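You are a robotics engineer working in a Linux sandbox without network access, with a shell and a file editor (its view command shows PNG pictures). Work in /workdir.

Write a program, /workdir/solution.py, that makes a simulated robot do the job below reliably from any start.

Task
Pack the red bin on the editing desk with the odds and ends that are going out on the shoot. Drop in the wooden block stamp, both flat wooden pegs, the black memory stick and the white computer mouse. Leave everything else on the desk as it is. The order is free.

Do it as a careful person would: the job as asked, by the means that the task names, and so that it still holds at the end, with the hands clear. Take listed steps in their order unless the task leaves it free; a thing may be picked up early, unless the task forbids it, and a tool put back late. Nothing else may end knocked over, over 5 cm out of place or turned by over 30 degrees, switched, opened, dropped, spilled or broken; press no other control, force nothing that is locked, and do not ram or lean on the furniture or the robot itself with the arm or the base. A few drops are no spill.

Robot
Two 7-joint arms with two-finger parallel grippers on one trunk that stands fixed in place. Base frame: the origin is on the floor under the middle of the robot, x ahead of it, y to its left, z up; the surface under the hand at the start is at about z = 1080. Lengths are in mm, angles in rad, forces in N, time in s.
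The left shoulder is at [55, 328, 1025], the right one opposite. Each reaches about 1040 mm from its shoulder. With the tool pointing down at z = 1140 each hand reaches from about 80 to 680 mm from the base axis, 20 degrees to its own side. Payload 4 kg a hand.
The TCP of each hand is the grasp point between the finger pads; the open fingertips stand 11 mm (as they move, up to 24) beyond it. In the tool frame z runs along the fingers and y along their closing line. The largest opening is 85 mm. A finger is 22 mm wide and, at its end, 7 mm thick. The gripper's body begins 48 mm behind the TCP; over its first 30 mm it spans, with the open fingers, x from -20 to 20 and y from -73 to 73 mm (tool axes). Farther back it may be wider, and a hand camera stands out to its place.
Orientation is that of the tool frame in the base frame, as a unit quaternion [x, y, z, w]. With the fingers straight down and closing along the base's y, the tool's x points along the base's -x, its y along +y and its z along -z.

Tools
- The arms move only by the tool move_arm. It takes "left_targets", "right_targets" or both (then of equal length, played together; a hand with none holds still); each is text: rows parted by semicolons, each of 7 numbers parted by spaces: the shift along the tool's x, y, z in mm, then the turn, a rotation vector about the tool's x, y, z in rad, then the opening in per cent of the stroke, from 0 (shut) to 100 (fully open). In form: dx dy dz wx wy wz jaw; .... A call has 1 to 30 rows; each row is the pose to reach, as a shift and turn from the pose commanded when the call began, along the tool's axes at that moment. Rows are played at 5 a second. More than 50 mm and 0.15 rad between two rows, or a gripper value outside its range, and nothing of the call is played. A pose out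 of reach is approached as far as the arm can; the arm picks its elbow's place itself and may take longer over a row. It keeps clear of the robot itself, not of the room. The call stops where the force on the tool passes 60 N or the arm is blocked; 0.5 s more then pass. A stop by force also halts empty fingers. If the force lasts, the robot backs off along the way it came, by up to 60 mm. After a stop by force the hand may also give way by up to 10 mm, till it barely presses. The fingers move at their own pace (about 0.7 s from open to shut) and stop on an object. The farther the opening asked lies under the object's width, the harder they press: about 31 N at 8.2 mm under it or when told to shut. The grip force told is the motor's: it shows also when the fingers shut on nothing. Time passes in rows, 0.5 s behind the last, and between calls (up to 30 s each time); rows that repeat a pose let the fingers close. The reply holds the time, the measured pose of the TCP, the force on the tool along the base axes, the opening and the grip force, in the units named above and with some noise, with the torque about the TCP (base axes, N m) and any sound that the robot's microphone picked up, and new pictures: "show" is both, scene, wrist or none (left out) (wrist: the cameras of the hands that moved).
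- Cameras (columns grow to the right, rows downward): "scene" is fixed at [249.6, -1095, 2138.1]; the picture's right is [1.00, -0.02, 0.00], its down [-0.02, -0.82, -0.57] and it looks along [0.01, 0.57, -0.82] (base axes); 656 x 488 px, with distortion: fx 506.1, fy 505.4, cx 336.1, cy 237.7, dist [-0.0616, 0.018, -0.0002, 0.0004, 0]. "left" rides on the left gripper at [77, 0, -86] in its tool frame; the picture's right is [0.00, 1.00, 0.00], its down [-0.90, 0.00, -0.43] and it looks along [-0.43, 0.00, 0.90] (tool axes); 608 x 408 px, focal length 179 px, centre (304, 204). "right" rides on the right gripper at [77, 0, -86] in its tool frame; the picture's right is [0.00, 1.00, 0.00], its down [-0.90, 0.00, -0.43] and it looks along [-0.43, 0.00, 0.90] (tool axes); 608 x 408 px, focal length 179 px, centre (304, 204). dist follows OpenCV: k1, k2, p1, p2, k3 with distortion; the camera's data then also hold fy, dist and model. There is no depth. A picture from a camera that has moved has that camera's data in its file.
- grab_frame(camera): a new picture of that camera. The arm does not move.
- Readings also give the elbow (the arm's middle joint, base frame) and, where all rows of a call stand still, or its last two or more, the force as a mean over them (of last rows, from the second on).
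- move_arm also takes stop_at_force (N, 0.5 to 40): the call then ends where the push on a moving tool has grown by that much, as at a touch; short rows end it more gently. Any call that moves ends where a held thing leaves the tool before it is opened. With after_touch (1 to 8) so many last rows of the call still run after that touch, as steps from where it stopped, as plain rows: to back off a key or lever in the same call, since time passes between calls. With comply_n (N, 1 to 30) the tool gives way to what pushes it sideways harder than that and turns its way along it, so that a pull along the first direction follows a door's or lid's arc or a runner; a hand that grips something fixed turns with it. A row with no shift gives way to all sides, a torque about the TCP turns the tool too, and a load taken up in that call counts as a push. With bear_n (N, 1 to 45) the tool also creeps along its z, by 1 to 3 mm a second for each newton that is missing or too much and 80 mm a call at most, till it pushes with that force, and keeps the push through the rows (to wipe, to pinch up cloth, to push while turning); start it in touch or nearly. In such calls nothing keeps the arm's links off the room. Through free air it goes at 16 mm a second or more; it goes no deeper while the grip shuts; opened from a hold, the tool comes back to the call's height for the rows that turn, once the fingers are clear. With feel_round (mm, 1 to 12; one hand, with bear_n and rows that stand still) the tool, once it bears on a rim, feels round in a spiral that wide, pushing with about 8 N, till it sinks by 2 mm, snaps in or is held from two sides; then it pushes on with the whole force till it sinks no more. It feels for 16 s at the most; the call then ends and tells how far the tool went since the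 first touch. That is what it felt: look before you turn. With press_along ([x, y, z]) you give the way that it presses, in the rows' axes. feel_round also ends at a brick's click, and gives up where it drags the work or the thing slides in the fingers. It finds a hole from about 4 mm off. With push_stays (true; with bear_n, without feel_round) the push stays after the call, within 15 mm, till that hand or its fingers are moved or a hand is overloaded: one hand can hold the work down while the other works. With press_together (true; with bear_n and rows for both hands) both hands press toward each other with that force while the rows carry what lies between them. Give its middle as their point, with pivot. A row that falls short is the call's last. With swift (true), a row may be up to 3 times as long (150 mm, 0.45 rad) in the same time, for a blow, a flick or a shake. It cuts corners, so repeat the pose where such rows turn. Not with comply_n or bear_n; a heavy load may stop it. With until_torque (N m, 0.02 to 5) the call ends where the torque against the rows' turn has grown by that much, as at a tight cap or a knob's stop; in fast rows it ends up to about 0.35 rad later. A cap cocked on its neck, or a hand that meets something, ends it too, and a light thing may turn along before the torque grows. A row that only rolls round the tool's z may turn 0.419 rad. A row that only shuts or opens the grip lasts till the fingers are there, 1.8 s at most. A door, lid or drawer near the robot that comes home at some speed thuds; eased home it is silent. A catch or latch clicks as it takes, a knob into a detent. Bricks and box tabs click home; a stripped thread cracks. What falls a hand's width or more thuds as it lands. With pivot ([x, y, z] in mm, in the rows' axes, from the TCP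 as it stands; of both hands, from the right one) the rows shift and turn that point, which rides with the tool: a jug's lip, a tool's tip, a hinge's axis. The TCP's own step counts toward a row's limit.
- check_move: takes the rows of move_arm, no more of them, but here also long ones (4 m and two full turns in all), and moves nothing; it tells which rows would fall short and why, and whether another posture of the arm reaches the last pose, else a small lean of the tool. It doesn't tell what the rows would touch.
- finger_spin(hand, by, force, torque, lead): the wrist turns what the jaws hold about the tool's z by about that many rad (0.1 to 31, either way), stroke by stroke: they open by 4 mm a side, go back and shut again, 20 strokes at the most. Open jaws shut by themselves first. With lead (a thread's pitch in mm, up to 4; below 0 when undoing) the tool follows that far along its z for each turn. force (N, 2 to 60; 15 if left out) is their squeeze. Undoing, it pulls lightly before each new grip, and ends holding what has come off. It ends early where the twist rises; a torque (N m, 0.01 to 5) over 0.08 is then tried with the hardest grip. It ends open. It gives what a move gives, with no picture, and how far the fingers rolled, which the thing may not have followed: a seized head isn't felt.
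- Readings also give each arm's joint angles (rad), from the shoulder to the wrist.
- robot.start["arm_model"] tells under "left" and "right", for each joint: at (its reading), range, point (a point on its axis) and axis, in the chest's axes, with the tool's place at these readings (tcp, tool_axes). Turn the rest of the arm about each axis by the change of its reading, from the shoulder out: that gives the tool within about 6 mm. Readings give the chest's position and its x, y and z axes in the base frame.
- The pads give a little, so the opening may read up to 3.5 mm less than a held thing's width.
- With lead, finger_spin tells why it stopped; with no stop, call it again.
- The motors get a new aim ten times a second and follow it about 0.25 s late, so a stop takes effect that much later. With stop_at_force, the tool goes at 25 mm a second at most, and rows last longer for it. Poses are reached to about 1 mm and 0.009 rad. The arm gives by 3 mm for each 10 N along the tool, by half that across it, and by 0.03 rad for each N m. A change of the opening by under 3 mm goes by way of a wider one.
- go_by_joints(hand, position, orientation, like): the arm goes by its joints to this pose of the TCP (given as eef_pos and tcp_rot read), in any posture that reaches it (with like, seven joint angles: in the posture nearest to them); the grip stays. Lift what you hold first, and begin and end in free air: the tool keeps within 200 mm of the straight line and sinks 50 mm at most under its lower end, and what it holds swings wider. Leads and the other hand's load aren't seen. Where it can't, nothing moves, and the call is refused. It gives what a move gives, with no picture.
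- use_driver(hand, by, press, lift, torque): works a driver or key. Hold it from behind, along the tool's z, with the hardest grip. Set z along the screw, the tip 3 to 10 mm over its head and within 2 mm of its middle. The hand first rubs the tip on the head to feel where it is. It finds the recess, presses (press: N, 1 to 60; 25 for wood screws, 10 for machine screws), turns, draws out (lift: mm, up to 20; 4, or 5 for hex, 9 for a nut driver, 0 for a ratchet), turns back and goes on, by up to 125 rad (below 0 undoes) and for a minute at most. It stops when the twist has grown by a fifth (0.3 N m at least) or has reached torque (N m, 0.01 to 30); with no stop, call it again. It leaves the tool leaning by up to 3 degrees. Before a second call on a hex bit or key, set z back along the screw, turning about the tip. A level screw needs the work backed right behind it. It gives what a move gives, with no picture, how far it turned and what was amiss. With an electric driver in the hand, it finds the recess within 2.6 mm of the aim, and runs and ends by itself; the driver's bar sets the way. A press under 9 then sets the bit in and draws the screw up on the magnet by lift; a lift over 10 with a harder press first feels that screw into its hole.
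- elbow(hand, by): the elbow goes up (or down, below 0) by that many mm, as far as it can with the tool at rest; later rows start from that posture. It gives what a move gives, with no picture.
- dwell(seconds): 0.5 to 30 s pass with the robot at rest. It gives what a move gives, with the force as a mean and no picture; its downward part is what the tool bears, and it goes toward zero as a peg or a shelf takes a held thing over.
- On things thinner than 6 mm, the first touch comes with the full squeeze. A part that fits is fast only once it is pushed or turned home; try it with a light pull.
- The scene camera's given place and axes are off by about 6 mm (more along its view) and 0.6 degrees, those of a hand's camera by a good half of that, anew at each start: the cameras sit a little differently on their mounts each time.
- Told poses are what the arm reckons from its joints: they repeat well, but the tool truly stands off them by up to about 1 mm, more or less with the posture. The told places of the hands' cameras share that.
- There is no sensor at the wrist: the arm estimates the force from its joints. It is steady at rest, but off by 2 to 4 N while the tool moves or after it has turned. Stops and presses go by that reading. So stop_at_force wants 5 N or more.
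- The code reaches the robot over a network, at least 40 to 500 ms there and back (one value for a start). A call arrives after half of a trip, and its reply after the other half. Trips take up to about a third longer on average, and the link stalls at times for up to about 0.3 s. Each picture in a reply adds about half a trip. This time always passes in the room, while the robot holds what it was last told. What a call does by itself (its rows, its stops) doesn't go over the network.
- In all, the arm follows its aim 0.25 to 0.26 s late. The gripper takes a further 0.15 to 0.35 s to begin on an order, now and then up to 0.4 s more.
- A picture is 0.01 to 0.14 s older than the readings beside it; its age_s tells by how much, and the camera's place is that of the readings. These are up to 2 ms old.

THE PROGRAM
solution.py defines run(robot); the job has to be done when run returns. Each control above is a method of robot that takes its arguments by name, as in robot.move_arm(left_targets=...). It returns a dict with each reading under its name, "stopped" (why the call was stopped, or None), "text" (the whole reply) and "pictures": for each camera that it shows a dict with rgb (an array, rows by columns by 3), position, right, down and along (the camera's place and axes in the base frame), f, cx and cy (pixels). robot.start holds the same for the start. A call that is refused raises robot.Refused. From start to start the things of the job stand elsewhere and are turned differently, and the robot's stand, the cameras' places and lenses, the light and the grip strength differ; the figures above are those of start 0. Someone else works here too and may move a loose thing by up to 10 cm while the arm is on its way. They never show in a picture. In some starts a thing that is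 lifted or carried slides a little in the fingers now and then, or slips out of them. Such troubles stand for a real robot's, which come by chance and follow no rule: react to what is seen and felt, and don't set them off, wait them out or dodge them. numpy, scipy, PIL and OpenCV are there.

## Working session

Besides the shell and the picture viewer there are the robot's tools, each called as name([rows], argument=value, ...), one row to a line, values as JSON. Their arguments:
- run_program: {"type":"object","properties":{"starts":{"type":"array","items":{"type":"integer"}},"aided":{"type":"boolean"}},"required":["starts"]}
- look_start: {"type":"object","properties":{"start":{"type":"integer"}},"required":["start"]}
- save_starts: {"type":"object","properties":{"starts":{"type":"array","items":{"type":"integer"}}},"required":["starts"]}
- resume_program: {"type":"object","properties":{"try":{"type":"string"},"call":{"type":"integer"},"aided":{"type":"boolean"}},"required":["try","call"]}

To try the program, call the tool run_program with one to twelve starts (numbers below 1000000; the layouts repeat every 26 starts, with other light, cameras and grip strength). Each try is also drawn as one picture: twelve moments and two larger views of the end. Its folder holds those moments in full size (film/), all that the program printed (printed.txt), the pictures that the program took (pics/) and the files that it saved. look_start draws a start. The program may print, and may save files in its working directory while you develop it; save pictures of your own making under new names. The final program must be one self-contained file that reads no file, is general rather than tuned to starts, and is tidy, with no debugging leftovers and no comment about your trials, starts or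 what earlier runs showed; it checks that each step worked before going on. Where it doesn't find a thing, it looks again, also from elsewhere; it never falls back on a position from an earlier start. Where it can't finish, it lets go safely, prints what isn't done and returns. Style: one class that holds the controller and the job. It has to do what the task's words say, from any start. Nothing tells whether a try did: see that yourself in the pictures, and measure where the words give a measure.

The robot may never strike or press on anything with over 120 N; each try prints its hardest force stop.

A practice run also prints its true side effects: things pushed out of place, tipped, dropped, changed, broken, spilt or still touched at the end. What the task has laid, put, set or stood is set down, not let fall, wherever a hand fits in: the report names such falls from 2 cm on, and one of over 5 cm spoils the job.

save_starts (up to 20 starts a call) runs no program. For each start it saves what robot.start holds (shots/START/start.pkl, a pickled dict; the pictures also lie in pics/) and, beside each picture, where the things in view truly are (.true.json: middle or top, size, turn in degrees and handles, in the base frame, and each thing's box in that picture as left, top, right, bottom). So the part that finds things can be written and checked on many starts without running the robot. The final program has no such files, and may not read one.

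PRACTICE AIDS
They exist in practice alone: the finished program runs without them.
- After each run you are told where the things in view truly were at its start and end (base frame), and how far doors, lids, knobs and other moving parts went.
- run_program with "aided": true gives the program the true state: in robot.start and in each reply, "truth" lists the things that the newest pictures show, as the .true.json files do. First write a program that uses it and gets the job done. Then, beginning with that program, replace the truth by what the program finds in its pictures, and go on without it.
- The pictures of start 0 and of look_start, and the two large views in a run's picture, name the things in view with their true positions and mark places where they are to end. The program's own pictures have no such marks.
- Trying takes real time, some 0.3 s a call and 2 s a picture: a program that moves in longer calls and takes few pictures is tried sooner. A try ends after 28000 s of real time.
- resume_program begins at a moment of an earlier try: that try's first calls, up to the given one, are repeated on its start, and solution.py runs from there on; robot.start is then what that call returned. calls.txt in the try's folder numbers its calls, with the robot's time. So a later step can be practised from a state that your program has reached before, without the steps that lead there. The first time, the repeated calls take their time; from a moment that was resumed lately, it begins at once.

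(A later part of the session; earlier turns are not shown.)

```bash
cd /workdir && sed -n 420,860p sol.py
```

```text
        gap = np.clip(1.7 * height * np.hypot(np.abs(slope), 1) / view.focal[0], 2.2, 4.2)
        probes = [inner - gap * normals, outer + gap * normals, outer + 13 * normals, outer, outer + 1j * normals]
        probes = middle + turn * np.stack(probes)
        probes = self.at_height(np.stack([probes.real, probes.imag], -1), DESK + part.level)
        inside, outside, around = self.sample(view, view.maps[part.colour], probes[:3])
        shown = (inside[..., 2] > 0.99) & (outside[..., 2] > 0.99) & (inside[..., 3] < 0.5)
        count = np.maximum(shown.sum(-1), 1)
        tangent = self.unit(self.project(view, probes[4]) - self.project(view, probes[3])) @ [1, -1j]
        sharp = -(self.sample(view, view.edges[part.colour], probes[3]) @ [1, 1j] * tangent ** 2).real
        contrast = np.tanh((inside[..., 0] - outside[..., 0]) / part.step)
        marks = part.edge * np.minimum(1.5 * sharp, 1) + (1 - part.edge) * contrast
        groups = np.where(shown, marks, 0.45).reshape(len(poses), 4, 6).mean(-1)
        coloured = (inside[..., 1] * shown).sum(-1) / count
        bare = ((around[..., 3] + around[..., 4] + 0.5 - 0.5 * around[..., 2]) * shown).sum(-1) / count
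        score = 0.7 * groups.mean(-1) + 0.3 * groups.min(-1)
        score *= np.minimum(coloured / 0.55, 1) * np.minimum(bare / 0.6, 1)
        return np.where((shown.mean(-1) > 0.55) & (np.abs(slope[:, 0]) < 1.8), score, np.nan)

    def joint_match(self, views, part, poses):
        """The mean match of the views that show these poses; slanting views count less."""
        scores = np.array([self.match(view, part, poses) for view in views])
        rays = self.unit(np.array([view.eye for view in views]) - [*poses[0, :2], DESK + part.level])
        weights = np.isfinite(scores) * rays[:, 2:] ** 5
        scores = np.nan_to_num(scores).clip(0)
        weights *= 0.3 + scores
        return (scores * weights).sum(0) / (weights.sum(0) + 0.04)

    def seeds(self, view, part):
        """The poses on the desk that look most like the part in one view."""
        step = max(part.half[1] / 5, 3.0)
        centre = self.on_desk(view.eye)
        low, high = np.maximum(centre - 600, [-900, -12]), np.minimum(centre + 600, [900, SHELF_DEPTH])
        if np.any(high - low < 4 * step):
            return []
        ground = self.at_height(self.desk_grid(low, high, step), DESK + part.level)
        colour, fits, clear, _, bare = np.moveaxis(self.sample(view, view.maps[part.colour], ground), -1, 0)
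        core, around, bare = (cv2.GaussianBlur(image, (0, 0), share * max(part.half[1], 4) / step)
                              for image, share in ((colour, 0.3), (colour, 1.8), (bare, 3.0)))
        if part.edge < 0.6:
            appeal = (core - around - 0.3 * part.step) * (fits > 0.5)
        else:
            edges = np.linalg.norm(self.sample(view, view.edges[part.colour], ground), axis=-1)
            appeal = (cv2.GaussianBlur(edges, (0, 0), 3.5) - 0.2) * (cv2.blur(fits, (7, 7)) > 0.6)
        ground = ground[..., :2]
        likely = (appeal > 0) & (clear > 0.5) & (bare > 0.2) & (self.bin_outline(ground, self.bin) > 0)
        likely &= np.linalg.norm(ground - view.eye[:2], axis=-1) < 1.8 * (view.eye[2] - DESK - part.level)
        places = ground[likely & (np.linalg.norm(ground - self.shoulder[:2], axis=-1) < REACH)]
        if not len(places):
            return []
        count = int(1 + min(5 * part.half[0] / part.half[1] - 5, 23))
        yaws = np.arange(2 * count if part.rake else count) * np.pi / count
        poses = np.column_stack([np.repeat(places, len(yaws), 0), np.tile(yaws, len(places))])
        spine = np.linspace(-1, 1, 7) * (part.half[0] - part.half[1]) * np.exp(1j * poses[:, 2:])
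        spine = self.on_desk(poses[:, None, :2] + np.stack([spine.real, spine.imag], -1))
        along = ndimage.map_coordinates(appeal, ((spine - low) / step).T[::-1], order=1)
        poses = poses[np.argsort(-np.sort(along, axis=0)[1:4].sum(0))[:3000]]
        scores = np.nan_to_num(self.match(view, part, poses))
        found = []
        while len(found) < 4 and scores.max() > 0.3:
            found.append(poses[scores.argmax()])
            scores[np.linalg.norm(poses[:, :2] - found[-1][:2], axis=-1) < 25] = 0
        return found

    def credit(self, kind, place):
        """A factor on the score: near where such a thing was lost, it may lie in an odd way and match less well."""
        near = [name == kind.name and np.linalg.norm(place - spot) < 250 for name, spot in self.losses]
        return 1.15 if any(near) else 1.0

    def detect(self, views, kind):
        """The things of this kind that the views show on the desk, the likeliest first."""
        found, fitted = [], []
        first = kind.parts[0]
        steps = np.mgrid[-1:2, -1:2, -1:2].reshape(3, -1).T * [1, 1, 1 / (first.half[0] - 0.7 * first.half[1])]
        for pose in [pose for view in views for pose in self.seeds(view, first)]:
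            if any(np.linalg.norm(pose[:2] - place) < 8 for place in fitted):
                continue
            showing = [view for view in views if np.isfinite(self.match(view, first, pose[None])[0])]
            for spread in (3.0, 3.0, 2.0, 1.5, 1.0, 0.6, 0.3):
                scores = self.joint_match(showing, first, pose + spread * steps)
                pose = pose + spread * steps[scores.argmax()]
            yaws, scores = pose[2:], scores.max(keepdims=True)
            if len(kind.parts) > 1:
                second = kind.parts[1]
                turns = np.arange(0, 180, 5) if first.round else np.add.outer([0, 180], np.arange(-6, 7, 2))
                yaws = pose[2] + np.radians(turns.ravel())
                places = pose[:2] + (second.aside - first.aside) * self.flat_axes(yaws)[1].T
                scores = scores ** 0.5 * self.joint_match(showing, second, np.column_stack([places, yaws])) ** 0.5
            yaw, score = yaws[scores.argmax()], kind.gain * self.credit(kind, pose[:2]) * scores.max()
            place = pose[:2] - first.aside * self.flat_axes(yaw)[1]
            found.append(Record(kind=kind, place=place, yaw=yaw, score=score))
            if score > PLAIN:
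                fitted.append(pose[:2])
        return self.distinct([thing for thing in found if self.on_desk(thing.place)[1] > -10])

    def gone(self, thing, views):
        """Whether the views that look steeply down on the thing's place show that it isn't there."""
        part = thing.kind.parts[0]
        pose = np.array([[*(thing.place + part.aside * self.flat_axes(thing.yaw)[1]), thing.yaw]])
        sights = [view for view in views
                  if np.hypot(*(view.eye[:2] - thing.place)) < 0.7 * (view.eye[2] - DESK - part.level)]
        scores = np.array([self.match(view, part, pose) for view in sights])
        return np.isfinite(scores).any() and np.nanmax(scores) < 0.3

    def overlap(self, one, other):
        return min(self.box_distance(np.array([*a.place, DESK]), b) for a, b in ((one, other), (other, one))) < 3

    def distinct(self, things):
        """The things, the likeliest first, without those that lie where a likelier one does."""
        kept = []
        for thing in sorted(things, key=lambda thing: -thing.score):
            if not any(self.overlap(thing, other) for other in kept):
                kept.append(thing)
        return kept

    def sure_things(self):
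        return [thing for thing in self.things if thing.score > SURE]

    def forget(self, thing):
        self.things = [other for other in self.things if other is not thing]

    def update(self, views):
        """Brings the things on the desk and the map up to date; gives the things that these views show."""
        upset = self.misses or self.losses or self.searches
        kinds = [kind for kind in KINDS if kind.name in self.missing and (upset or not kind.fallen)]
        seen = self.distinct([thing for kind in kinds for thing in self.detect(views, kind) if thing.score > LIKELY])
        for thing in self.things:
            if self.gone(thing, views):
                thing.score = min(thing.score, LIKELY)
            if any(other.kind is thing.kind and self.overlap(thing, other)
                   and other.score + 0.15 > min(thing.score, PLAIN) for other in seen):
                self.forget(thing)
        self.things = self.distinct(seen + self.things)
        self.map_clutter(views)
        return seen

    def map_clutter(self, views):
        """Maps what else stands on the desk: where no view shows bare wood, as high as none sees through."""
        ground = self.desk_grid(MAP_LOW, MAP_HIGH, MAP_STEP)
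        levels = np.arange(0, 400, MAP_STEP)[:, None, None]
        cells = self.at_height(np.broadcast_to(ground, levels.shape[:1] + ground.shape), DESK + levels)
        for view in views:
            bare = ndimage.binary_erosion(view.bare).astype(np.uint8)
            for thing in self.sure_things():
                self.blot(view, bare, self.thing_balls(thing))
            self.through += self.sample(view, bare, cells) > 0.5
            self.shown += self.sample(view, view.desk, cells[0])
            self.foreign += self.sample(view, ndimage.binary_dilation(view.foreign) & view.desk, cells[0])
        depth = self.on_desk(ground)[..., 1]
        standing = (self.through[0] == 0) & (self.foreign > 0.55 * self.shown + 0.1) & (depth > 15)
        standing &= self.bin_outline(ground, self.bin) > 15
        open_air = ndimage.minimum_filter1d(self.through > 0, 3, axis=0, origin=-1)
        open_air |= levels > np.where(depth < LOW_STRIP, 20, 220)
        patches = ndimage.label(ndimage.binary_opening(standing, iterations=2))[0]
        for thing in self.sure_things():
            apart = self.box_distance(cells[0], thing)
            self.flat |= apart < 14
            under = patches[apart < 0].max(initial=0)
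            if thing.kind.name == "mouse" and under:
                self.flat |= ndimage.binary_dilation(patches == under, iterations=3) & (apart < 260)
        heights = MAP_STEP * open_air.argmax(0) * standing * np.logical_not(self.flat)
        unseen = (levels < ndimage.grey_dilation(heights, 5)) & (levels > 50) & (self.through == 0)
        solid = (levels < heights) | unseen | (depth > SHELF_DEPTH) & (levels < 260)
        self.clutter = MAP_STEP * (ndimage.distance_transform_edt(~solid) - 0.5)

    def clutter_distance(self, points):
        along, deep = np.moveaxis(self.on_desk(points) - MAP_LOW, -1, 0)
        index = np.stack([points[..., 2] - DESK, deep, along]) / MAP_STEP
        distance = ndimage.map_coordinates(self.clutter, index, order=1, mode="nearest")
        return np.where(deep < 0, np.hypot(distance, deep), distance)

    # ------------------------------------------------------------------ room and reach

    def arm_shape(self, poses, axes):
        """The elbow, the wrist and how far (mm) each pose lies beyond the arm's easy range."""
        wrist = poses[..., :3] - HAND * axes[..., 2]
        span = np.linalg.norm(wrist - self.shoulder, axis=-1, keepdims=True)
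        line = (wrist - self.shoulder) / span
        foot = np.minimum((UPPER_ARM ** 2 + span ** 2 - FOREARM ** 2) / (2 * span), UPPER_ARM)
        rise = self.unit(UP - line[..., 2:] * line)
        elbow = self.shoulder + foot * line + np.sqrt(UPPER_ARM ** 2 - foot ** 2) * rise
        forearm = self.unit(wrist - elbow)
        bend = np.arccos(np.clip((forearm * axes[..., 2]).sum(-1), -1, 1))
        hinge = np.cross(forearm, axes[..., 2])
        roll = np.arctan2(-(hinge * axes[..., 0]).sum(-1), -(hinge * axes[..., 1]).sum(-1))
        rough = poses[..., 5] - self.bearing(wrist)
        roll = rough + self.wrap(-roll - rough)
        beyond = [span[..., 0] - 712, 300 * (bend - 1.93), 300 * (0.45 - bend),
                  200 * (np.abs(roll) - MOST_ROLL), 300 * (np.linalg.norm(poses[..., 3:5], axis=-1) - MOST_LEAN),
                  170 - np.linalg.norm((wrist - self.shoulder)[..., :2], axis=-1)]
        return elbow, wrist, np.maximum(beyond, 0).sum(0)

    @staticmethod
    def wrap(angle):
        return (angle + np.pi) % (2 * np.pi) - np.pi

    def bearing(self, points):
        """The yaw of points as seen from the shoulder, with no jump on the desk's side."""
        away = points[..., :2] - self.shoulder[:2]
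        return self.ahead + self.wrap(np.arctan2(away[..., 1], away[..., 0]) - self.ahead)

    def box_distance(self, points, thing):
        """Distance of points from the box round a thing, below 0 inside."""
        length, width, height = thing.kind.size
        level = np.abs((points[..., :2] - thing.place) @ self.flat_axes(thing.yaw).T)
        a, b, c = level[..., 0] - length / 2, level[..., 1] - width / 2, points[..., 2] - DESK - height
        outside = np.sqrt(np.maximum(a, 0) ** 2 + np.maximum(b, 0) ** 2 + np.maximum(c, 0) ** 2)
        return outside + np.minimum(np.maximum(np.maximum(a, b), c), 0)

    def room_distance(self, points, without=None):
        """Distance of points from the bin's walls, the clutter, the shelf and the things."""
        wall = np.abs(self.bin_outline(points[..., :2], self.bin) + BIN_WALL / 2) - BIN_WALL / 2
        above = points[..., 2] - DESK - BIN_HEIGHT
        distance = np.where(above > 0, np.hypot(np.maximum(wall, 0), above), wall)
        if self.clutter is not None:
            distance = np.minimum(distance, self.clutter_distance(points))
        for thing in self.sure_things() + self.packed:
            if thing is not without:
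                distance = np.minimum(distance, self.box_distance(points, thing))
        return distance

    def gaps(self, limbs, balls, without=None):
        """The gaps of the hand's balls and the arm to the room and to the desk top.
        limbs: the TCP, the tool's axes, the elbow and the wrist."""
        point, axes, elbow, wrist = limbs
        hand = point[..., None, :] + balls[:, :3] @ np.swapaxes(axes, -1, -2)
        drift = ELBOW_DRIFT * self.unit(np.cross(UP, wrist - self.shoulder))
        upper = [self.shoulder + share * (end - self.shoulder)
                 for share in np.linspace(0.35, 1, 8) for end in (elbow - drift, elbow, elbow + drift)]
        lower = [elbow + share * (wrist - elbow) for share in (0.25, 0.5, 0.75)]
        points = np.concatenate([hand, np.stack(upper + lower, -2)], -2)
        radii = np.concatenate([balls[:, 3], [78.0] * len(upper), [60.0] * len(lower)])
        return self.room_distance(points, without) - radii, points[..., 2] - DESK - radii

    def clearance(self, poses, balls, without=None):
        """The gaps at these poses, and the excess over the arm's range."""
        axes = self.tool_axes(poses)
        elbow, wrist, beyond = self.arm_shape(poses, axes)
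        return *self.gaps((poses[..., :3], axes, elbow, wrist), balls, without), beyond

    def limbs_at(self, angles):
        """The TCP, the tool's axes, the elbow and the wrist at these joint angles."""
        model = self.robot.start["arm_model"][self.hand]
        turn, origin = np.array(self.robot.start["chest axes"]).T, np.array(self.robot.start["chest position"])
        joints = []
        for point, axis, change in zip(model["point"], model["axis"], np.moveaxis(angles - model["at"], -1, 0)):
            joints.append(origin + turn @ point)
            step = Rotation.from_rotvec(np.outer(change, axis)).as_matrix()
            turn = turn @ step.reshape(change.shape + (3, 3))
            origin = joints[-1] - turn @ point
        return origin + turn @ model["tcp"], turn @ np.transpose(model["tool_axes"]), joints[3], joints[5]

    def easy_pose(self, point, roll=0.0, lean=0.0):
        """The pose at this point that leans out as little as the arm allows, and by `lean` at least."""
        bearing = self.bearing(np.asarray(point))
        poses = np.array([[*point, angle * np.sin(bearing), -angle * np.cos(bearing), bearing]
                          for angle in np.arange(lean, MOST_LEAN, 0.02)])
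        return poses[np.argmin(self.arm_shape(poses, self.tool_axes(poses))[2])] + [0, 0, 0, 0, 0, roll]

    # ------------------------------------------------------------------ paths

    def moving_balls(self):
        """The balls of the hand, as wide as it is or is about to be, and of its load."""
        return np.vstack([self.hand_balls(max(self.opening, self.read("opening"))), self.load])

    @staticmethod
    def bend_path(seeds, scale, trouble):
        """Bends paths of six knots between their ends till they are short and meet little trouble.
        Gives the best one's knots, and close points along it."""
        scale, size = np.array(scale, float), len(scale)
        blend = np.stack([np.interp(np.linspace(0, 5, 41)[1:-1], np.arange(6), row) for row in np.eye(6)], 1)

        def knots_of(flat):
            return np.vstack([seeds[0][0], flat.reshape(4, size) / scale, seeds[0][-1]])

        def cost(flat):
            knots = knots_of(flat)
            troubles = trouble(blend @ knots + np.vstack([np.zeros(size), np.diag(0.5 / scale)])[:, None])
            legs = np.diff(knots * scale, axis=0)
            slope = blend.T[1:-1] @ ((troubles[1:] - troubles[0]).T / 0.5) - 0.02 * np.diff(legs, axis=0)
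            return troubles[0].sum() + 0.01 * (legs ** 2).sum(), slope.ravel()

        plans = [optimize.minimize(cost, (seed[1:-1] * scale).ravel(), jac=True, method="L-BFGS-B",
                                   options=dict(maxfun=70, ftol=1e-4)) for seed in seeds]
        knots = knots_of(min(plans, key=lambda plan: plan.fun).x)
        return knots, blend @ knots

    def plan_path(self, start, goal):
        """Waypoints from start to goal that keep their distance, and the least gap on the way."""
        balls = self.moving_balls()
        top = DESK + BIN_HEIGHT + (balls[:, 2] + balls[:, 3]).max() + MARGIN

        def trouble(poses):
            room, desk, beyond = self.clearance(poses, balls)
            cost = np.maximum(MARGIN - room.min(-1), 0) ** 2 + np.maximum(MARGIN - desk.min(-1), 0) ** 2
            cost += 8 * np.maximum(8 - room.min(-1), 0) ** 2 + 10 * beyond ** 2
            if len(self.load):
                cost += 0.2 * np.maximum(70 - self.on_desk(poses)[..., 1], 0) ** 2
            return cost

        def raised(pose):
            return self.easy_pose([*pose[:2], max(pose[2], top)], pose[5] - self.bearing(pose))

        seeds = [np.linspace(start, goal, 6), np.vstack([start, np.linspace(raised(start), raised(goal), 4), goal])]
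        knots, poses = self.bend_path(seeds, [1, 1, 1, 200, 200, 80], trouble)
        return knots[1:], self.clearance(poses, balls)[0].min()

    def plan_unfolding(self, start, goal):
        """Knots of a path by the joints over a desk that isn't mapped yet: the hand rises steeply
        till it is above all that may stand there, stays near the shoulder and keeps wide of the bin."""
        balls = self.hand_balls(STROKE)
        limits = np.array(self.robot.start["arm_model"][self.hand]["range"])[:, 1] - 0.1
        first = self.limbs_at(start)
        lowest = self.gaps(first, balls)[1][:len(balls)].min()
        farthest = max(np.linalg.norm((first[0] - self.shoulder)[:2]), 560)

        def trouble(angles):
            limbs = self.limbs_at(angles)
            room, desk = self.gaps(limbs, balls)
            aside = np.linalg.norm((limbs[0] - first[0])[..., :2], axis=-1)
            faults = [45 - room.min(-1), np.minimum(lowest + 2 * aside, 225) - desk[..., :len(balls)].min(-1),
                      np.linalg.norm((limbs[0] - self.shoulder)[..., :2], axis=-1) - farthest,
                      0.3 * (limbs[0][..., 2] - DESK - 650),
                      300 * (np.abs(angles) - limits).max(-1), 300 * (0.15 - angles[..., 3])]
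            return (np.maximum(faults, 0) ** 2).sum(0)

        straight = np.linspace(start, goal, 6)
        upright = straight.copy()
        upright[1:-1, 1] = goal[1]
        return self.bend_path([straight, upright], [300, 300, 250, 250, 150, 150, 60], trouble)[0]

    # ------------------------------------------------------------------ gripping and setting down

    def best_choice(self, cost, low, high):
        """The numbers between low and high that cost least, by random search round the best so far."""
        low, high = np.array(low, float), np.array(high, float)
        choices = self.random.uniform(low, high, (500, len(low)))
        for spread in (0.12, 0.07, 0.04, 0.02, 0.01):
            best = choices[np.argsort(cost(choices))[:12]]
            near = np.repeat(best, 12, 0) + self.random.normal(size=(144, len(low))) * spread * (high - low)
            choices = np.vstack([best, np.clip(near, low, high)])
        costs = cost(choices)
        return choices[costs.argmin()], costs.min()

    def heading_poses(self, heading, tilt, pitch, place):
        """Poses at the origin, tool x toward `heading`, tips pitched that way and tilted round it."""
        lean = (tilt - 1j * pitch) * np.exp(1j * heading)
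        bearing = self.bearing(place)
        return np.column_stack([np.zeros((len(lean), 3)), lean.real, lean.imag,
                                bearing + self.wrap(heading - bearing)])

    def way_in(self, poses, slant, height):
        """For each pose: one `height` above it, drawn back along the tool by `slant`; one just above; itself."""
        along = self.tool_axes(poses)[..., 2]
        back = UP + slant[:, None] * (along / along[:, 2:] - UP)
        lifts = np.stack([LAST_STEP * UP + (height - LAST_STEP) * back, LAST_STEP * UP + 0 * back, 0 * back])
        return poses + np.concatenate([lifts, 0 * lifts], -1)

    def way_cost(self, ways, balls, without=None):
        """The cost of coming too near to anything, or to the arm's limits, on these ways in."""
        room, desk, beyond = self.clearance(np.stack([ways[0], (ways[0] + ways[1]) / 2, ways[2]]), balls, without)
        gap = np.minimum(room.min(-1), desk[..., PADS:len(balls) - len(self.load)].min(-1) + 5).min(0)
        return (np.maximum(22 - gap, 0) / 8) ** 2 + 3 * np.maximum(7 - gap, 0) + beyond.max(0), gap

    def grip_ways(self, thing, style, choices):
        """The ways in for choices of (end for end, twist, pitch, tilt, shift along the thing, slant)."""
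        flip, twist, pitch, tilt, shift, slant = choices.T
        heading = thing.yaw + style.turn + np.pi * (flip > 0.5) + twist
        poses = self.heading_poses(heading, tilt, pitch, thing.place)
        level = thing.kind.level
        hold = min(level - TIP_GAP, 22)
        steep = np.tan(np.abs(pitch) + 1e-6)
        ahead = (np.minimum(hold / steep, 22 / np.cos(pitch) - hold * steep) - hold * steep) / 2
        side = np.where(pitch < 0, -1, 1)
        corner = (complex(*thing.place) + 1j * style.aside * np.exp(1j * thing.yaw)
                  + shift * np.exp(1j * (heading - twist)) - side * ahead * np.exp(1j * heading))
        axes = self.tool_axes(poses)
        height = DESK + level - hold + (style.opening / 2 + 7) * np.abs(axes[:, 2, 1])
        poses[:, :3] = (np.column_stack([corner.real, corner.imag, height]) + 11 * side[:, None] * axes[..., 0]
                        - self.tip_length(style.width) * axes[..., 2])
        poses[:, :2] -= hold * axes[:, 2:, 1] * axes[:, :2, 1]
        return self.way_in(poses, slant, HOVER - level + hold)

    def plan_grip(self, thing):
        """The best way to take the thing: its style, choice of numbers and cost.
        Where a grip has missed before, a random bias leads to another one."""
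        grips = []
        for style in thing.kind.styles:
            balls = self.hand_balls(style.opening)
            bias = self.misses_at(thing) * self.random.normal(size=6) * [1, 2, 1, 0, 0.1, 0]

            def cost(choices):
                _, twist, pitch, tilt, shift, slant = choices.T
                ways = self.grip_ways(thing, style, choices)
                roll = ways[2, :, 5] - self.bearing(thing.place)
                return (self.way_cost(ways, balls, thing)[0] + style.cost + 3 * pitch ** 2 + 150 * tilt ** 2
                        + (twist / 0.4) ** 2 * (style.twist < 1.5) + (shift / 8) ** 2 + 0.08 * roll ** 2
                        + 0.2 * (slant - 0.5) ** 2 + (choices - [0.5, 0, 0, 0, 0, 0]) @ bias)

            span = np.array([style.twist, 0.9, style.tilt, style.shift])
            choice, value = self.best_choice(cost, [0, *-span, 0], [1, *span, 1])
            grips.append(Record(thing=thing, style=style, choice=choice, cost=value))
        return min(grips, key=lambda grip: grip.cost)

    def grip_way(self, grip):
        """The way in for a grip, and its least gap."""
        ways = self.grip_ways(grip.thing, grip.style, grip.choice[None])
        return ways[:, 0], self.way_cost(ways, self.hand_balls(grip.style.opening), grip.thing)[1][0]

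    def misses_at(self, thing):
        return sum(np.linalg.norm(place - thing.place) < 20 for place in self.misses)

    def thing_balls(self, thing):
        """Balls (x, y, z, radius) that fill the box round a thing."""
        size = np.array(thing.kind.size, float)
        radius = size.min() / 2
        lines = [np.linspace(radius, side - radius, int(np.ceil(side / radius / 2.01))) for side in size]
        grid = np.array(list(itertools.product(*lines))) - size * [0.5, 0.5, 0]
        return np.column_stack([thing.place + grid[:, :2] @ self.flat_axes(thing.yaw), DESK + grid[:, 2],
                                np.full(len(grid), radius)])

    def plan_setting(self, thing, taken, opening):
        """The way in that sets the held thing down on free floor in the bin, about as level as it lay
        at the pose `taken`; and the thing as it will lie there."""
        balls = np.vstack([self.hand_balls(opening), self.load])
        held = self.tool_axes(taken)
        feet = np.vstack([self.finger_balls(self.read("opening"))[:PADS], self.load])
        crowd = cv2.GaussianBlur(self.covered.astype(float), (0, 0), 4)
        tip = thing.kind.tip

        def ways_of(choices):
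            turned = (Rotation.from_rotvec(choices[:, 3:6] * [1, 1, 0])
                      * Rotation.from_rotvec(choices[:, 2:3] * UP)).as_matrix() @ held
            spots = self.bin[:2] + choices[:, :2] @ self.flat_axes(self.bin[2])
            poses = self.poses_of(turned, self.bearing(spots))
            points = feet[:, :3] @ np.swapaxes(turned, -1, -2)
            poses[:, :2] = spots - points[:, PADS:, :2].mean(1)
            poses[:, 2] = DESK + BIN_FLOOR - (points[..., 2] - feet[:, 3]).min(1)
            return self.way_in(poses, choices[:, 5], HOVER), spots, points + poses[:, None, :3]

        def cost(choices):
            ways, spots, points = ways_of(choices)
```

```bash
cd /workdir && sed -n 860,1300p sol.py; cat dev/fin.py; cat mk.sh
```

```text
            ways, spots, points = ways_of(choices)
            roll = ways[2, :, 5] - self.bearing(spots)
            value = (self.way_cost(ways, balls)[0] + (choices[:, 3:5] ** 2).sum(-1) / tip ** 2
                     - np.linalg.norm(choices[:, :2], axis=-1) / 80 + 0.08 * roll ** 2)
            cells = ((points[..., :2] - self.bin[:2]) @ self.flat_axes(self.bin[2]).T - FLOOR[0, 0]) / FLOOR_STEP
            return value + 8 * ndimage.map_coordinates(crowd, cells.T, order=1).max(0)

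        span = np.array([115, 115, np.pi, tip, tip])
        choice, _ = self.best_choice(cost, [*-span, 0], [*span, 1])
        ways, spots, _ = ways_of(choice[None])
        return ways[:, 0], Record(kind=thing.kind, place=spots[0], yaw=thing.yaw + choice[2])

    # ------------------------------------------------------------------ the arm

    def choose_arm(self, hand):
        self.hand = hand
        joints = self.robot.start["arm_model"][hand]
        self.shoulder = np.array(self.robot.start["chest position"]) + [*joints["point"][0][:2], 0]
        self.roll_sign = np.sign(joints["axis"][6][2])
        self.ahead = np.arctan2(*((self.pose_point() if self.bin is None else self.bin) - self.shoulder)[1::-1])

    def read(self, name):
        return self.state[f"{self.hand}_{name}"]

    def pose_point(self):
        return np.array(self.read("eef_pos"), float)

    def pose(self):
        """The measured pose, its spin counted on as the last joint has it."""
        axes = Rotation.from_quat(self.read("tcp_rot")).as_matrix()
        joints = self.read("joint angles")
        roll = joints[6] if joints[5] > 0 else self.wrap(joints[6] + np.pi)
        rough = self.bearing(self.pose_point() - HAND * axes[:, 2]) + self.roll_sign * roll
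        return self.poses_of(axes, rough) + [*self.pose_point(), 0, 0, 0]

    def roll(self):
        """The spin of the tool from where its camera is on the far side from the shoulder."""
        return self.pose()[5] - self.bearing(self.pose())

    def steps(self, waypoints, step):
        """The poses from here through the waypoints, no farther apart than `step`."""
        poses = [self.pose()]
        for goal in waypoints:
            change = goal - poses[-1]
            count = max(np.linalg.norm(change[:3]) / step, np.linalg.norm(change[3:]) / 0.1, 1)
            poses.extend(np.linspace(poses[-1], goal, int(np.ceil(count)) + 1)[1:])
        return np.array(poses[1:])

    def follow(self, waypoints, step=32.0, **options):
        """Moves through the waypoints; tells whether it went on to the end unhindered."""
        if not len(waypoints):
            return True
        poses = self.steps([*waypoints, waypoints[-1]], step)
        for part in np.array_split(poses, -(-len(poses) // 24)):
            here = self.pose()
            back = self.tool_axes(here).T
            rows = np.column_stack([(part[:, :3] - here[:3]) @ back.T,
                                    Rotation.from_matrix(back @ self.tool_axes(part)).as_rotvec(),
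                                    np.full(len(part), 100 * self.opening / STROKE)])
            text = ";".join(" ".join(f"{value:.4f}" for value in row) for row in rows)
            self.state = self.robot.move_arm(**{f"{self.hand}_targets": text}, show="none", **options)
            miss = self.pose() - part[-1]
            if self.state["stopped"] or np.linalg.norm(miss[:3]) > 12 or np.linalg.norm(miss[3:]) > 0.045:
                return False
        return True

    def travel(self, goal):
        """Goes to a pose round whatever is known to stand in the way; tells whether it got there.
        It feels its way where the room is tight, and from where it sinks below the bin's rim."""
        balls = self.moving_balls()
        waypoints, gap = self.plan_path(self.pose(), goal)
        if gap < min(self.clearance(self.pose(), balls)[0].min(), 0) - 20:
            return False
        poses = self.steps(waypoints, np.interp(gap, [5, 25], [10, 30]))
        heights = self.clearance(poses, balls)[1][:, :len(balls)].min(-1)
        free = np.flatnonzero((heights > BIN_HEIGHT + 5) & (gap > 0)).max(initial=-1) + 1
        return self.follow(poses[:free]) and self.follow(poses[free:], stop_at_force=12)

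    def set_jaws(self, opening):
        self.opening = opening
        rows = ";".join([f"0 0 0 0 0 0 {100 * opening / STROKE:.2f}"] * 2)
        self.state = self.robot.move_arm(**{f"{self.hand}_targets": rows}, show="none")

    def shift(self, up, **options):
        return self.follow([self.pose() + [0, 0, up, 0, 0, 0]], **options)

    def by_joints(self, point, axes, like):
        """Goes by the joints to a pose, in the posture nearest to `like`; tells whether there was a way."""
        try:
            self.state = self.robot.go_by_joints(hand=self.hand, position=point.tolist(), like=like.tolist(),
                                                 orientation=Rotation.from_matrix(axes).as_quat().tolist())
        except self.robot.Refused:
            return False
        return not self.state["stopped"]

    def plain_posture(self, bearing, roll=0.0):
        """Joint angles that hold the hand high toward this bearing, with the elbow at its highest."""
        return np.array([self.roll_sign * bearing, 0.0, 0.0, 0.92, 0.0, 1.86, self.roll_sign * roll])

    def unfold(self):
        """Brings the arm from any posture into the plain one before the bin; tells whether that worked."""
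        goal = self.plain_posture(self.ahead)
        knots = self.plan_unfolding(np.array(self.read("joint angles")), goal)
        for start, end in zip(knots, knots[1:]):
            for angles in np.linspace(start, end, 2 + int(np.abs(end - start)[:6].max() / 0.6))[1:]:
                if not self.by_joints(*self.limbs_at(angles)[:2], angles):
                    return False
        return self.read("joint angles")[5] > 0

    def raise_elbow(self):
        """Brings an elbow that has drifted aside back to its highest place, where the plans take it to be."""
        pose = self.pose()
        axes = self.tool_axes(pose)
        if np.linalg.norm(self.arm_shape(pose, axes)[0] - self.read("elbow")) > 0.75 * ELBOW_DRIFT:
            self.by_joints(pose[:3], axes, self.plain_posture(self.bearing(pose), self.roll()))

    def look(self, camera=None):
        """A new view from the hand's camera, or from the named one."""
        camera = camera or self.hand
        picture = self.robot.grab_frame(camera=camera)["pictures"][camera]
        view = self.make_view(picture, None if camera == "scene" else self.read("opening"))
        if self.bin is not None:
            self.mark_colours(view)
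        return view

    def look_from(self, place, height=230, roll=0.0):
        """A view from over this place, or from as near to it as the arm reaches with room and ease."""
        away = place - self.shoulder[:2]
        away *= np.clip(np.linalg.norm(away), 300, 640) / np.linalg.norm(away)
        poses = np.array([self.easy_pose([*(self.shoulder[:2] + away), DESK + height + more], roll, lean=0.35)
                          for more in range(0, 140, 20)])
        balls = np.vstack([self.hand_balls(STROKE), self.load])
        gaps = self.clearance(poses, balls)[0].min(-1)
        arrived = self.travel(poses[np.argmax(np.minimum(gaps, MARGIN))])
        if arrived and not len(self.load):
            self.raise_elbow()
            if self.opening < STROKE:
                self.set_jaws(STROKE)
        return self.look()

    # ------------------------------------------------------------------ finding

    def rise(self):
        """Lifts the hand straight up, over the low things that may stand beside it."""
        return self.follow([self.easy_pose(self.pose()[:3] + 55 * UP, self.roll())], step=15)

    def find_bin(self):
        """Finds the bin in the scene picture, or else from either hand as it rises."""
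        self.bin = self.fit_bin([self.make_view(self.robot.start["pictures"]["scene"])])
        for hand in ("left", "right") * 3:
            if self.bin is None:
                self.choose_arm(hand)
                self.rise()
                self.bin = self.fit_bin([self.look(), self.look("scene")])
        if self.bin is None:
            raise LookupError("the red bin is nowhere to be seen")

    def take_up_arm(self):
        """Brings the arm that is nearer to the bin up before it, in the plain posture."""
        self.choose_arm("left" if self.bin[1] > 0 else "right")
        for _ in range(4):
            if self.unfold():
                return
            self.rise()
        raise LookupError("the arm finds no way up to the bin")

    def locate_bin(self, views):
        """Puts the bin, with all that is in it, where these views show it; gives how far off that is."""
        old, new = self.bin, self.fit_bin(views)
        if new is None or np.linalg.norm(new[:2] - old[:2]) > 200:
            return 0.0
        self.bin = new
        for thing in self.packed:
            thing.place = new[:2] + (thing.place - old[:2]) @ self.flat_axes(new[2] - old[2])
            thing.yaw += new[2] - old[2]
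        for view in views:
            self.mark_colours(view)
        return np.linalg.norm((new - old) * [1, 1, BIN_HALF])

    def bin_strayed(self, view):
        """Whether a view that shows only part of the bin suggests that it was moved."""
        pose = self.fit_bin([view])
        return pose is not None and 20 < np.linalg.norm(pose[:2] - self.bin[:2]) < 125

    def survey(self):
        """Looks over the desk, and finds the bin, the things and the room round them."""
        views = [self.look()]
        self.locate_bin(views)
        self.find_desk_edge(views + [self.look("scene")])
        views = self.calibrate(views + [self.look_from(self.from_desk(station)) for station in STATIONS])
        self.locate_bin(views)
        self.find_desk_edge(views)
        self.update(views)

    def look_into_bin(self, roll=0.0):
        """A view from over the bin, which is followed if it was moved; None if the hand didn't get there."""
        for _ in range(3):
            place = self.bin[:2] + 110 * self.unit(self.shoulder[:2] - self.bin[:2])
            view = self.look_from(place, BIN_HEIGHT + 80, roll)
            if self.bin_outline(view.eye[:2], self.bin) > 0:
                return None
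            if self.locate_bin([view]) < 20:
                break
        return view

    def newly_covered(self):
        """Looks into the bin; gives the places on its floor that have been covered since the last such look."""
        view = self.look_into_bin() or self.look_into_bin()
        if view is None:
            return np.zeros((0, 2))
        floor = self.bin[:2] + FLOOR @ self.flat_axes(self.bin[2])
        covered = self.sample(view, view.clear & ~view.red, self.at_height(floor, DESK + BIN_FLOOR + 4)) > 0.5
        fresh = ndimage.binary_opening(covered & ~ndimage.binary_dilation(self.covered, iterations=3))
        self.covered = covered
        return floor[fresh]

    def search(self, places):
        """Looks from one place after another, till all that is missing has been seen."""
        for place in places:
            if not Counter(self.missing) - Counter(thing.kind.name for thing in self.sure_things()):
                break
            place = self.from_desk(np.clip(self.on_desk(place), [-700, 30], [700, 330]))
            self.update([self.look_from(place, 200, self.random.uniform(-0.5, 0.5))])

    def ring(self, middle, radius):
        return middle + radius * self.flat_axes(self.random.uniform(0, 2) + np.arange(5) * 0.4 * np.pi)[0].T

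    def search_desk(self):
        stations = self.from_desk(STATIONS + self.random.normal(size=(len(STATIONS), 2)) * 30)
        doubtful = [thing.place for thing in self.things if thing.score <= SURE]
        self.search([*doubtful, *stations, *self.ring(self.bin[:2], 220), *self.from_desk([(-650, 200), (600, 200)])])

    def look_again(self, thing):
        """Counts a miss at the thing's place, and looks for it anew from over there and round about."""
        self.forget(thing)
        self.misses.append(thing.place)
        self.search([thing.place, *self.ring(thing.place, 100)])

    def examine(self, thing):
        """Takes a near look at a doubtful thing, and drops it if the doubt remains."""
        self.forget(thing)
        self.update([self.look_from(thing.place, 130)])
        if not any(self.overlap(thing, other) for other in self.sure_things()):
            self.misses += [thing.place] * (MOST_MISSES // 2)

    # ------------------------------------------------------------------ the job

    def holding(self, style):
        return 0.5 * style.width - 1 < self.read("opening") < 1.15 * style.width + 6

    def touch_down(self, pose, beyond):
        """Feels its way down to the pose and `beyond` it; gives how high over the pose it came to rest."""
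        self.follow([pose - [0, 0, beyond, 0, 0, 0]], step=2, stop_at_force=6)
        return self.pose()[2] - pose[2]

    def withdraw(self, way):
        """Goes back up a way in, from wherever on it the hand is."""
        return self.follow(way[1::-1] if self.pose()[2] < way[1, 2] else way[:1], step=13)

    def aim(self, grip):
        """Goes over the thing, looks again and corrects the grip; tells whether that is still good."""
        thing, (way, gap) = grip.thing, self.grip_way(grip)
        self.opening = grip.style.opening
        view = self.look() if self.travel(way[0]) else None
        if view is None or self.bin_strayed(view):
            self.misses.append(thing.place)
            self.look_into_bin()
            return False
        seen = [other for other in self.update([view]) if other.kind is thing.kind]
        near = [other for other in self.things
                if other.kind is thing.kind and np.linalg.norm(other.place - thing.place) < 16
                and (other.score > TRUSTED or any(self.overlap(other, shown) for shown in seen))]
        if not near:
            self.look_again(thing)
            return False
        grip.thing = near[0]
        if np.cos(grip.thing.yaw - thing.yaw) < 0:
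            grip.choice[0] = 1 - grip.choice[0]
        turn = self.wrap(2 * (grip.thing.yaw - thing.yaw)) / 2
        if grip.style.twist > 1.5:
            grip.choice[1] -= turn
            turn = 0.0
        return abs(turn) < 0.25 and self.grip_way(grip)[1] > min(gap, 8) - 4

    def close_in(self, grip, way):
        """Lowers the fingers round the thing, to just over the desk, and shuts them; tells if they hold it."""
        style = grip.style
        if not self.follow(way[:2], step=8, stop_at_force=8):
            return False
        if grip.thing.kind.level > 30:
            high = self.touch_down(way[2], 0)
        else:
            growth = self.tip_length(style.width) - self.tip_length(style.opening)
            spare = TIP_GAP - growth * self.tool_axes(way[2])[2, 2]
            high = self.touch_down(way[2], spare + 2) + spare
            self.shift(spare + max(-high, 0) + 0.5)
        if high > 6:
            return False
        self.set_jaws(0.0)
        return self.holding(style)

    def carry(self, grip, taken, release):
        """Brings the held thing down onto free floor in the bin. Gives the way that it came in by and
        the thing as it lies there, or None twice."""
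        for _ in range(3):
            if self.holding(grip.style):
                self.look_into_bin(np.clip(self.roll(), -1.5, 1.5))
            if not self.holding(grip.style):
                break
            way, lying = self.plan_setting(grip.thing, taken, release)
            if self.travel(way[0]) and self.holding(grip.style):
                if self.follow(way[1:2], step=8, stop_at_force=8):
                    self.touch_down(way[2], 10)
                return way, lying if self.holding(grip.style) else None
        return None, None

    def let_go(self):
        """Lowers what the hand may hold till it rests, opens the fingers and rises."""
        if len(self.load) and self.read("opening") > 3:
            self.shift(DESK + 15 - self.pose()[2], step=4, stop_at_force=6)
            self.set_jaws(min(self.read("opening") + 20, STROKE))
        self.load = self.load[:0]
        while self.pose()[2] < DESK + HOVER and self.rise():
            pass

    def pack(self, grip):
        """Takes a thing, sets it down in the bin and looks that it is there; if not, looks where it fell."""
        thing, style, (way, _) = grip.thing, grip.style, self.grip_way(grip)
        if not self.close_in(grip, way):
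            self.set_jaws(style.opening)
            self.withdraw(way)
            self.look_again(thing)
            return
        self.forget(thing)
        thing.yaw += grip.choice[1] * (style.twist < 1.5)
        taken, release = self.pose(), min(style.width + 20, STROKE)
        self.load = self.thing_balls(thing)
        self.load[:, :3] = (self.load[:, :3] - taken[:3]) @ self.tool_axes(taken)
        self.withdraw(way)
        way, lying = self.carry(grip, taken, release)
        parted = self.pose()[:2]
        if way is not None:
            self.shift(2)
            self.set_jaws(release)
            self.withdraw(way)
            self.load = self.load[:0]
        self.let_go()
        places = self.newly_covered()
        if len(places) * FLOOR_STEP ** 2 > 60:
            yaw = np.angle(np.sum(((places - places.mean(0)) @ [1, 1j]) ** 2)) / 2
            self.packed.append(lying or Record(kind=thing.kind, place=places.mean(0), yaw=yaw))
            self.missing.remove(thing.kind.name)
            self.things = [other for other in self.things if other.kind.name in self.missing]
        else:
            self.losses.append((thing.kind.name, parted))
            self.search([parted, *self.ring(parted, 130)])

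    def work(self):
        self.find_bin()
        self.take_up_arm()
        self.survey()
        self.search_desk()
        self.newly_covered()
        for _ in range(ATTEMPTS):
            things = [thing for thing in self.things if self.misses_at(thing) < MOST_MISSES]
            grips = [self.plan_grip(thing) for thing in things if thing.score > SURE]
            if grips:
                grip = min(grips, key=lambda g: g.cost + 4 * self.misses_at(g.thing) - 40 * min(g.thing.score, TRUSTED))
                if self.aim(grip):
                    self.pack(grip)
            elif things:
                self.examine(things[0])
            elif self.missing and self.searches < SEARCHES:
                self.searches += 1
                self.search_desk()
            else:
                break

    def do_job(self):
        try:
            self.work()
        except (self.robot.Refused, LookupError, ValueError) as trouble:
            print(f"Had to stop: {trouble}")
            self.let_go()
        print(f"Not in the bin: {', '.join(self.missing)}." if self.missing else "All five things are in the bin.")


def run(robot):
    BinPacker(robot).do_job()
#!/bin/sh
cd /workdir; cat dev/p[0-9]*.py > sol.py; cat sol.py $@ > solution.py
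```

```bash
cd /workdir && cat t_surv.py; cat lg.py; cat dev/d3.py dev/r1.py; ls; ls tries 2>/dev/null | tail -30
```

```text
# replays surveys, and single-view bin fits at the looks before grips
from t_ev import *
import time
def one(path):
    P=L(path);G=P.D['log'];I=[i for i,l in enumerate(G) if l['camera']!='scene'];P.bin=G[10]['bin'];t0=time.time()
    W=[V(P,i) for i in I[:9]];P.update(W);T={(n,tuple(c)):(n,c,y) for v in W for n,c,y,_ in truths(P,v)};s=f"{path} {time.time()-t0:.0f}s "
    for n,c,y in T.values():
        m=[t for t in P.things if t.kind is KINDS[n] and np.linalg.norm(t.place-c[:2])<14]
        if not m: s+=f" MISS{n}@{P.on_desk(c).round()}"
        elif m[0].score<.82: s+=f" {n}:{m[0].score:.2f}@{P.on_desk(c).round()}"
    s+=' false '+' '.join(f"{t.kind.name}{t.score:.2f}@{P.on_desk(t.place).round()}" for t in P.things if not any(t.kind is KINDS[n] and np.linalg.norm(t.place-c[:2])<14 for n,c,y in T.values()))
    if os.environ.get('B'):
      s+=' | bin';used=[int(o[4:]) for k,o in enumerate(P.D['out'][:-1]) if o.startswith('pic') and ' seen' in P.D['out'][k+1]]
      for i in used:
        if i>9:
            P.bin=G[i]['bin'];f=P.fit_bin([V(P,i)]);s+=' -' if f is None else f" {np.linalg.norm((f-P.bin)*[1,1,150]):.0f}"
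    return s
if __name__=='__main__':
    print('\n'.join(mp.Pool(2).map(one,sorted(os.path.basename(os.path.dirname(p)) for g in sys.argv[1:] for p in glob.glob(f'runs/{g}*/log.pkl')),1)))
import pickle,types,numpy as np,cv2,sol
from sol import *
from mont import mont
np.set_printoptions(suppress=True,linewidth=180,precision=2)
def L(path):
    D=pickle.load(open('runs/'+path+'/log.pkl','rb'));P=BinPacker(types.SimpleNamespace(start=D['start']))
    P.bin=D['log'][-1]['bin'];P.choose_arm('left' if P.bin[1]>0 else 'right');P.desk_axes,P.desk_origin=D['desk'];P.mount_error=D['log'][-1]['mount'];P.D=D
    return P
def V(P,i):
    l=P.D['log'][i];p=dict(l['picture']);p['rgb']=cv2.imdecode(p['rgb'],1);P.load=l['load'];P.state=l['state']
    v=P.make_view(p,None if l['camera']=='scene' else l['state'][P.hand+'_opening']);P.mark_colours(v);v.truth=l['truth'] or [];P.load=P.load[:0];return v
def bgr(v): return np.clip(v.rgb[...,::-1],0,255).astype(np.uint8).copy()
def binlog(path):
    D=pickle.load(open('runs/'+path+'/log.pkl','rb'));last=None
    for i,l in enumerate(D['log']):
        b=[(t['centre'][:2],t['yaw']) for t in l['truth'] or [] if t['name']=='outgoing bin']
        if b and b!=last: print(path,i,l['state']['clock'],b);last=b


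def make_dev(robot):
    import pickle, traceback
    log=[];out=[];shown=[];np.set_printoptions(suppress=True,linewidth=200,precision=2)
    class W:
        start=robot.start
        def __getattr__(s,n): return getattr(robot,n)
        def grab_frame(s,camera):
            r=robot.grab_frame(camera=camera);p=dict(r['pictures'][camera]);p['rgb']=cv2.imencode('.png',np.ascontiguousarray(p['rgb']))[1]
            log.append(dict(camera=camera,picture=p,truth=r.get('truth'),load=P.load.copy(),bin=P.bin,mount=P.mount_error,state={k:v for k,v in P.state.items() if k not in('pictures','truth','arm_model')}))
            out.append(f"pic {len(log)-1}");return r
        def move_arm(s,**k):
            r=robot.move_arm(**k)
            if r['stopped'] and 'as much as was asked' not in r['stopped']: say('STOP '+r['stopped'][:60]+f" at {P.pose()[:3].round()}",True)
            return r
    def say(t,loud=False):
        out.append(f"{P.state['clock']:.0f} {t}")
        if loud and len(shown)<14: print(out[-1]);shown.append(1)
    def nm(t): return f"{t.kind.name}{KINDS.index(t.kind)}@{t.place.round()}/{np.degrees(t.yaw)%180:.0f} {getattr(t,'score',0):.2f}"
    B=BinPacker
    class D(B):
        def plan_path(s,*a):
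            r=B.plan_path(s,*a);s.gap=r[1];return r
        def travel(s,goal,**k):
            done=B.travel(s,goal,**k);p=s.pose();e=s.arm_shape(p,s.tool_axes(p))[0]
            say(f"travel {goal.round(2)} gap {s.gap:.0f} {done}",s.gap<3 or not done and not s.state['stopped']);out[-1]+=f" miss {np.abs(p-goal).round(2)} elbow off {np.linalg.norm(e-s.read('elbow')):.0f} {s.read('joint angles')}"
            return done
        def update(s,v):
            r=B.update(s,v);say('seen '+' '.join(map(nm,r))+' | '+' '.join(nm(t) for t in s.things if not any(t is o for o in r)));return r
        def aim(s,g):
            t=nm(g.thing);say(f"grip {t} o{g.style.opening} {g.choice} gap {s.grip_way(g)[1]:.0f} cost {g.cost:.1f}")
            r=B.aim(s,g);say(f"aim {t} {r} gap {s.grip_way(g)[1]:.0f}",not r);return r
        def touch_down(s,*a):
            r=B.touch_down(s,*a);say(f"touch {r:.1f} opening {s.read('opening')}");return r
        def close_in(s,g,w):
            r=B.close_in(s,g,w);say(f"close {nm(g.thing)} {r} {s.read('opening')}",not r);return r
        def plan_setting(s,t,k,o):
            w,l=B.plan_setting(s,t,k,o);say(f"setting {nm(l)} gap {s.way_cost(w[:,None],np.vstack([s.hand_balls(o),s.load]))[1]}");return w,l
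        def newly_covered(s):
            r=B.newly_covered(s);say(f"covered {len(r)*4} of {s.covered.sum()*4}",20<len(r)*4<400);return r
        def locate_bin(s,v):
            r=B.locate_bin(s,v);say(f"bin {s.bin} by {r:.1f}",r>8 and s.clutter is not None);return r
        def raise_elbow(s):
            f=lambda:(s.arm_shape(s.pose(),s.tool_axes(s.pose()))[0]-s.read('elbow')).round()
            a=f();t=s.state['clock'];B.raise_elbow(s)
            if s.state['clock']!=t: say(f"elbow {a} -> {f()} {s.state['clock']-t:.1f}s {s.state['stopped']} {s.read('joint angles')}",False)
        def by_joints(s,p,a,like):
            r=B.by_joints(s,p,a,like)
            if s.clutter is None: say(f"joints {r} {like} off {np.abs(like-s.read('joint angles')).max():.2f} at {s.pose_point()}",not r or s.desk_axes is None and np.abs(like-s.read('joint angles')).max()>.7)
            return r
        def examine(s,t):
            say('examine '+nm(t),True);B.examine(s,t)
        def search_desk(s):
            say('search desk',len(s.sure_things())<len(s.missing));B.search_desk(s)
        def bin_strayed(s,v):
            r=B.bin_strayed(s,v)
            if r: say('bin strayed',True)
            return r
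        def work(s):
            try: B.work(s)
            except Exception: traceback.print_exc();raise
    P=D(W());P.say=say
    def save():
        print('pics',len(log))
        open('trace.txt','w').write('\n'.join(out)+'\n')
        pickle.dump(dict(start=robot.start,log=log,out=out,desk=(P.desk_axes,P.desk_origin)),open('log.pkl','wb'))
    return P,save


def run(robot):
    P,save=make_dev(robot)
    try: P.do_job()
    finally: save()
data.py
deskf.py
dev
dev_old1
dev_old2
dev_old3
dev_old4
ed.py
lg.py
mk.sh
mont.py
pics
runs
shots
sol.py
solution.py
start0
summ.py
t_arm.py
t_bin.py
t_cal.py
t_crop.py
t_crop2.py
t_crop3.py
t_det.py
t_edge.py
t_ev.py
t_fp.py
t_fp2.py
t_grip.py
t_hull.py
t_ly.py
t_map.py
t_mask.py
t_moves.py
t_mug.py
t_plan.py
t_show.py
t_side.py
t_st.py
t_surv.py
t_sw.py
t_unf.py
t_worst.py
t_x.py
v
```

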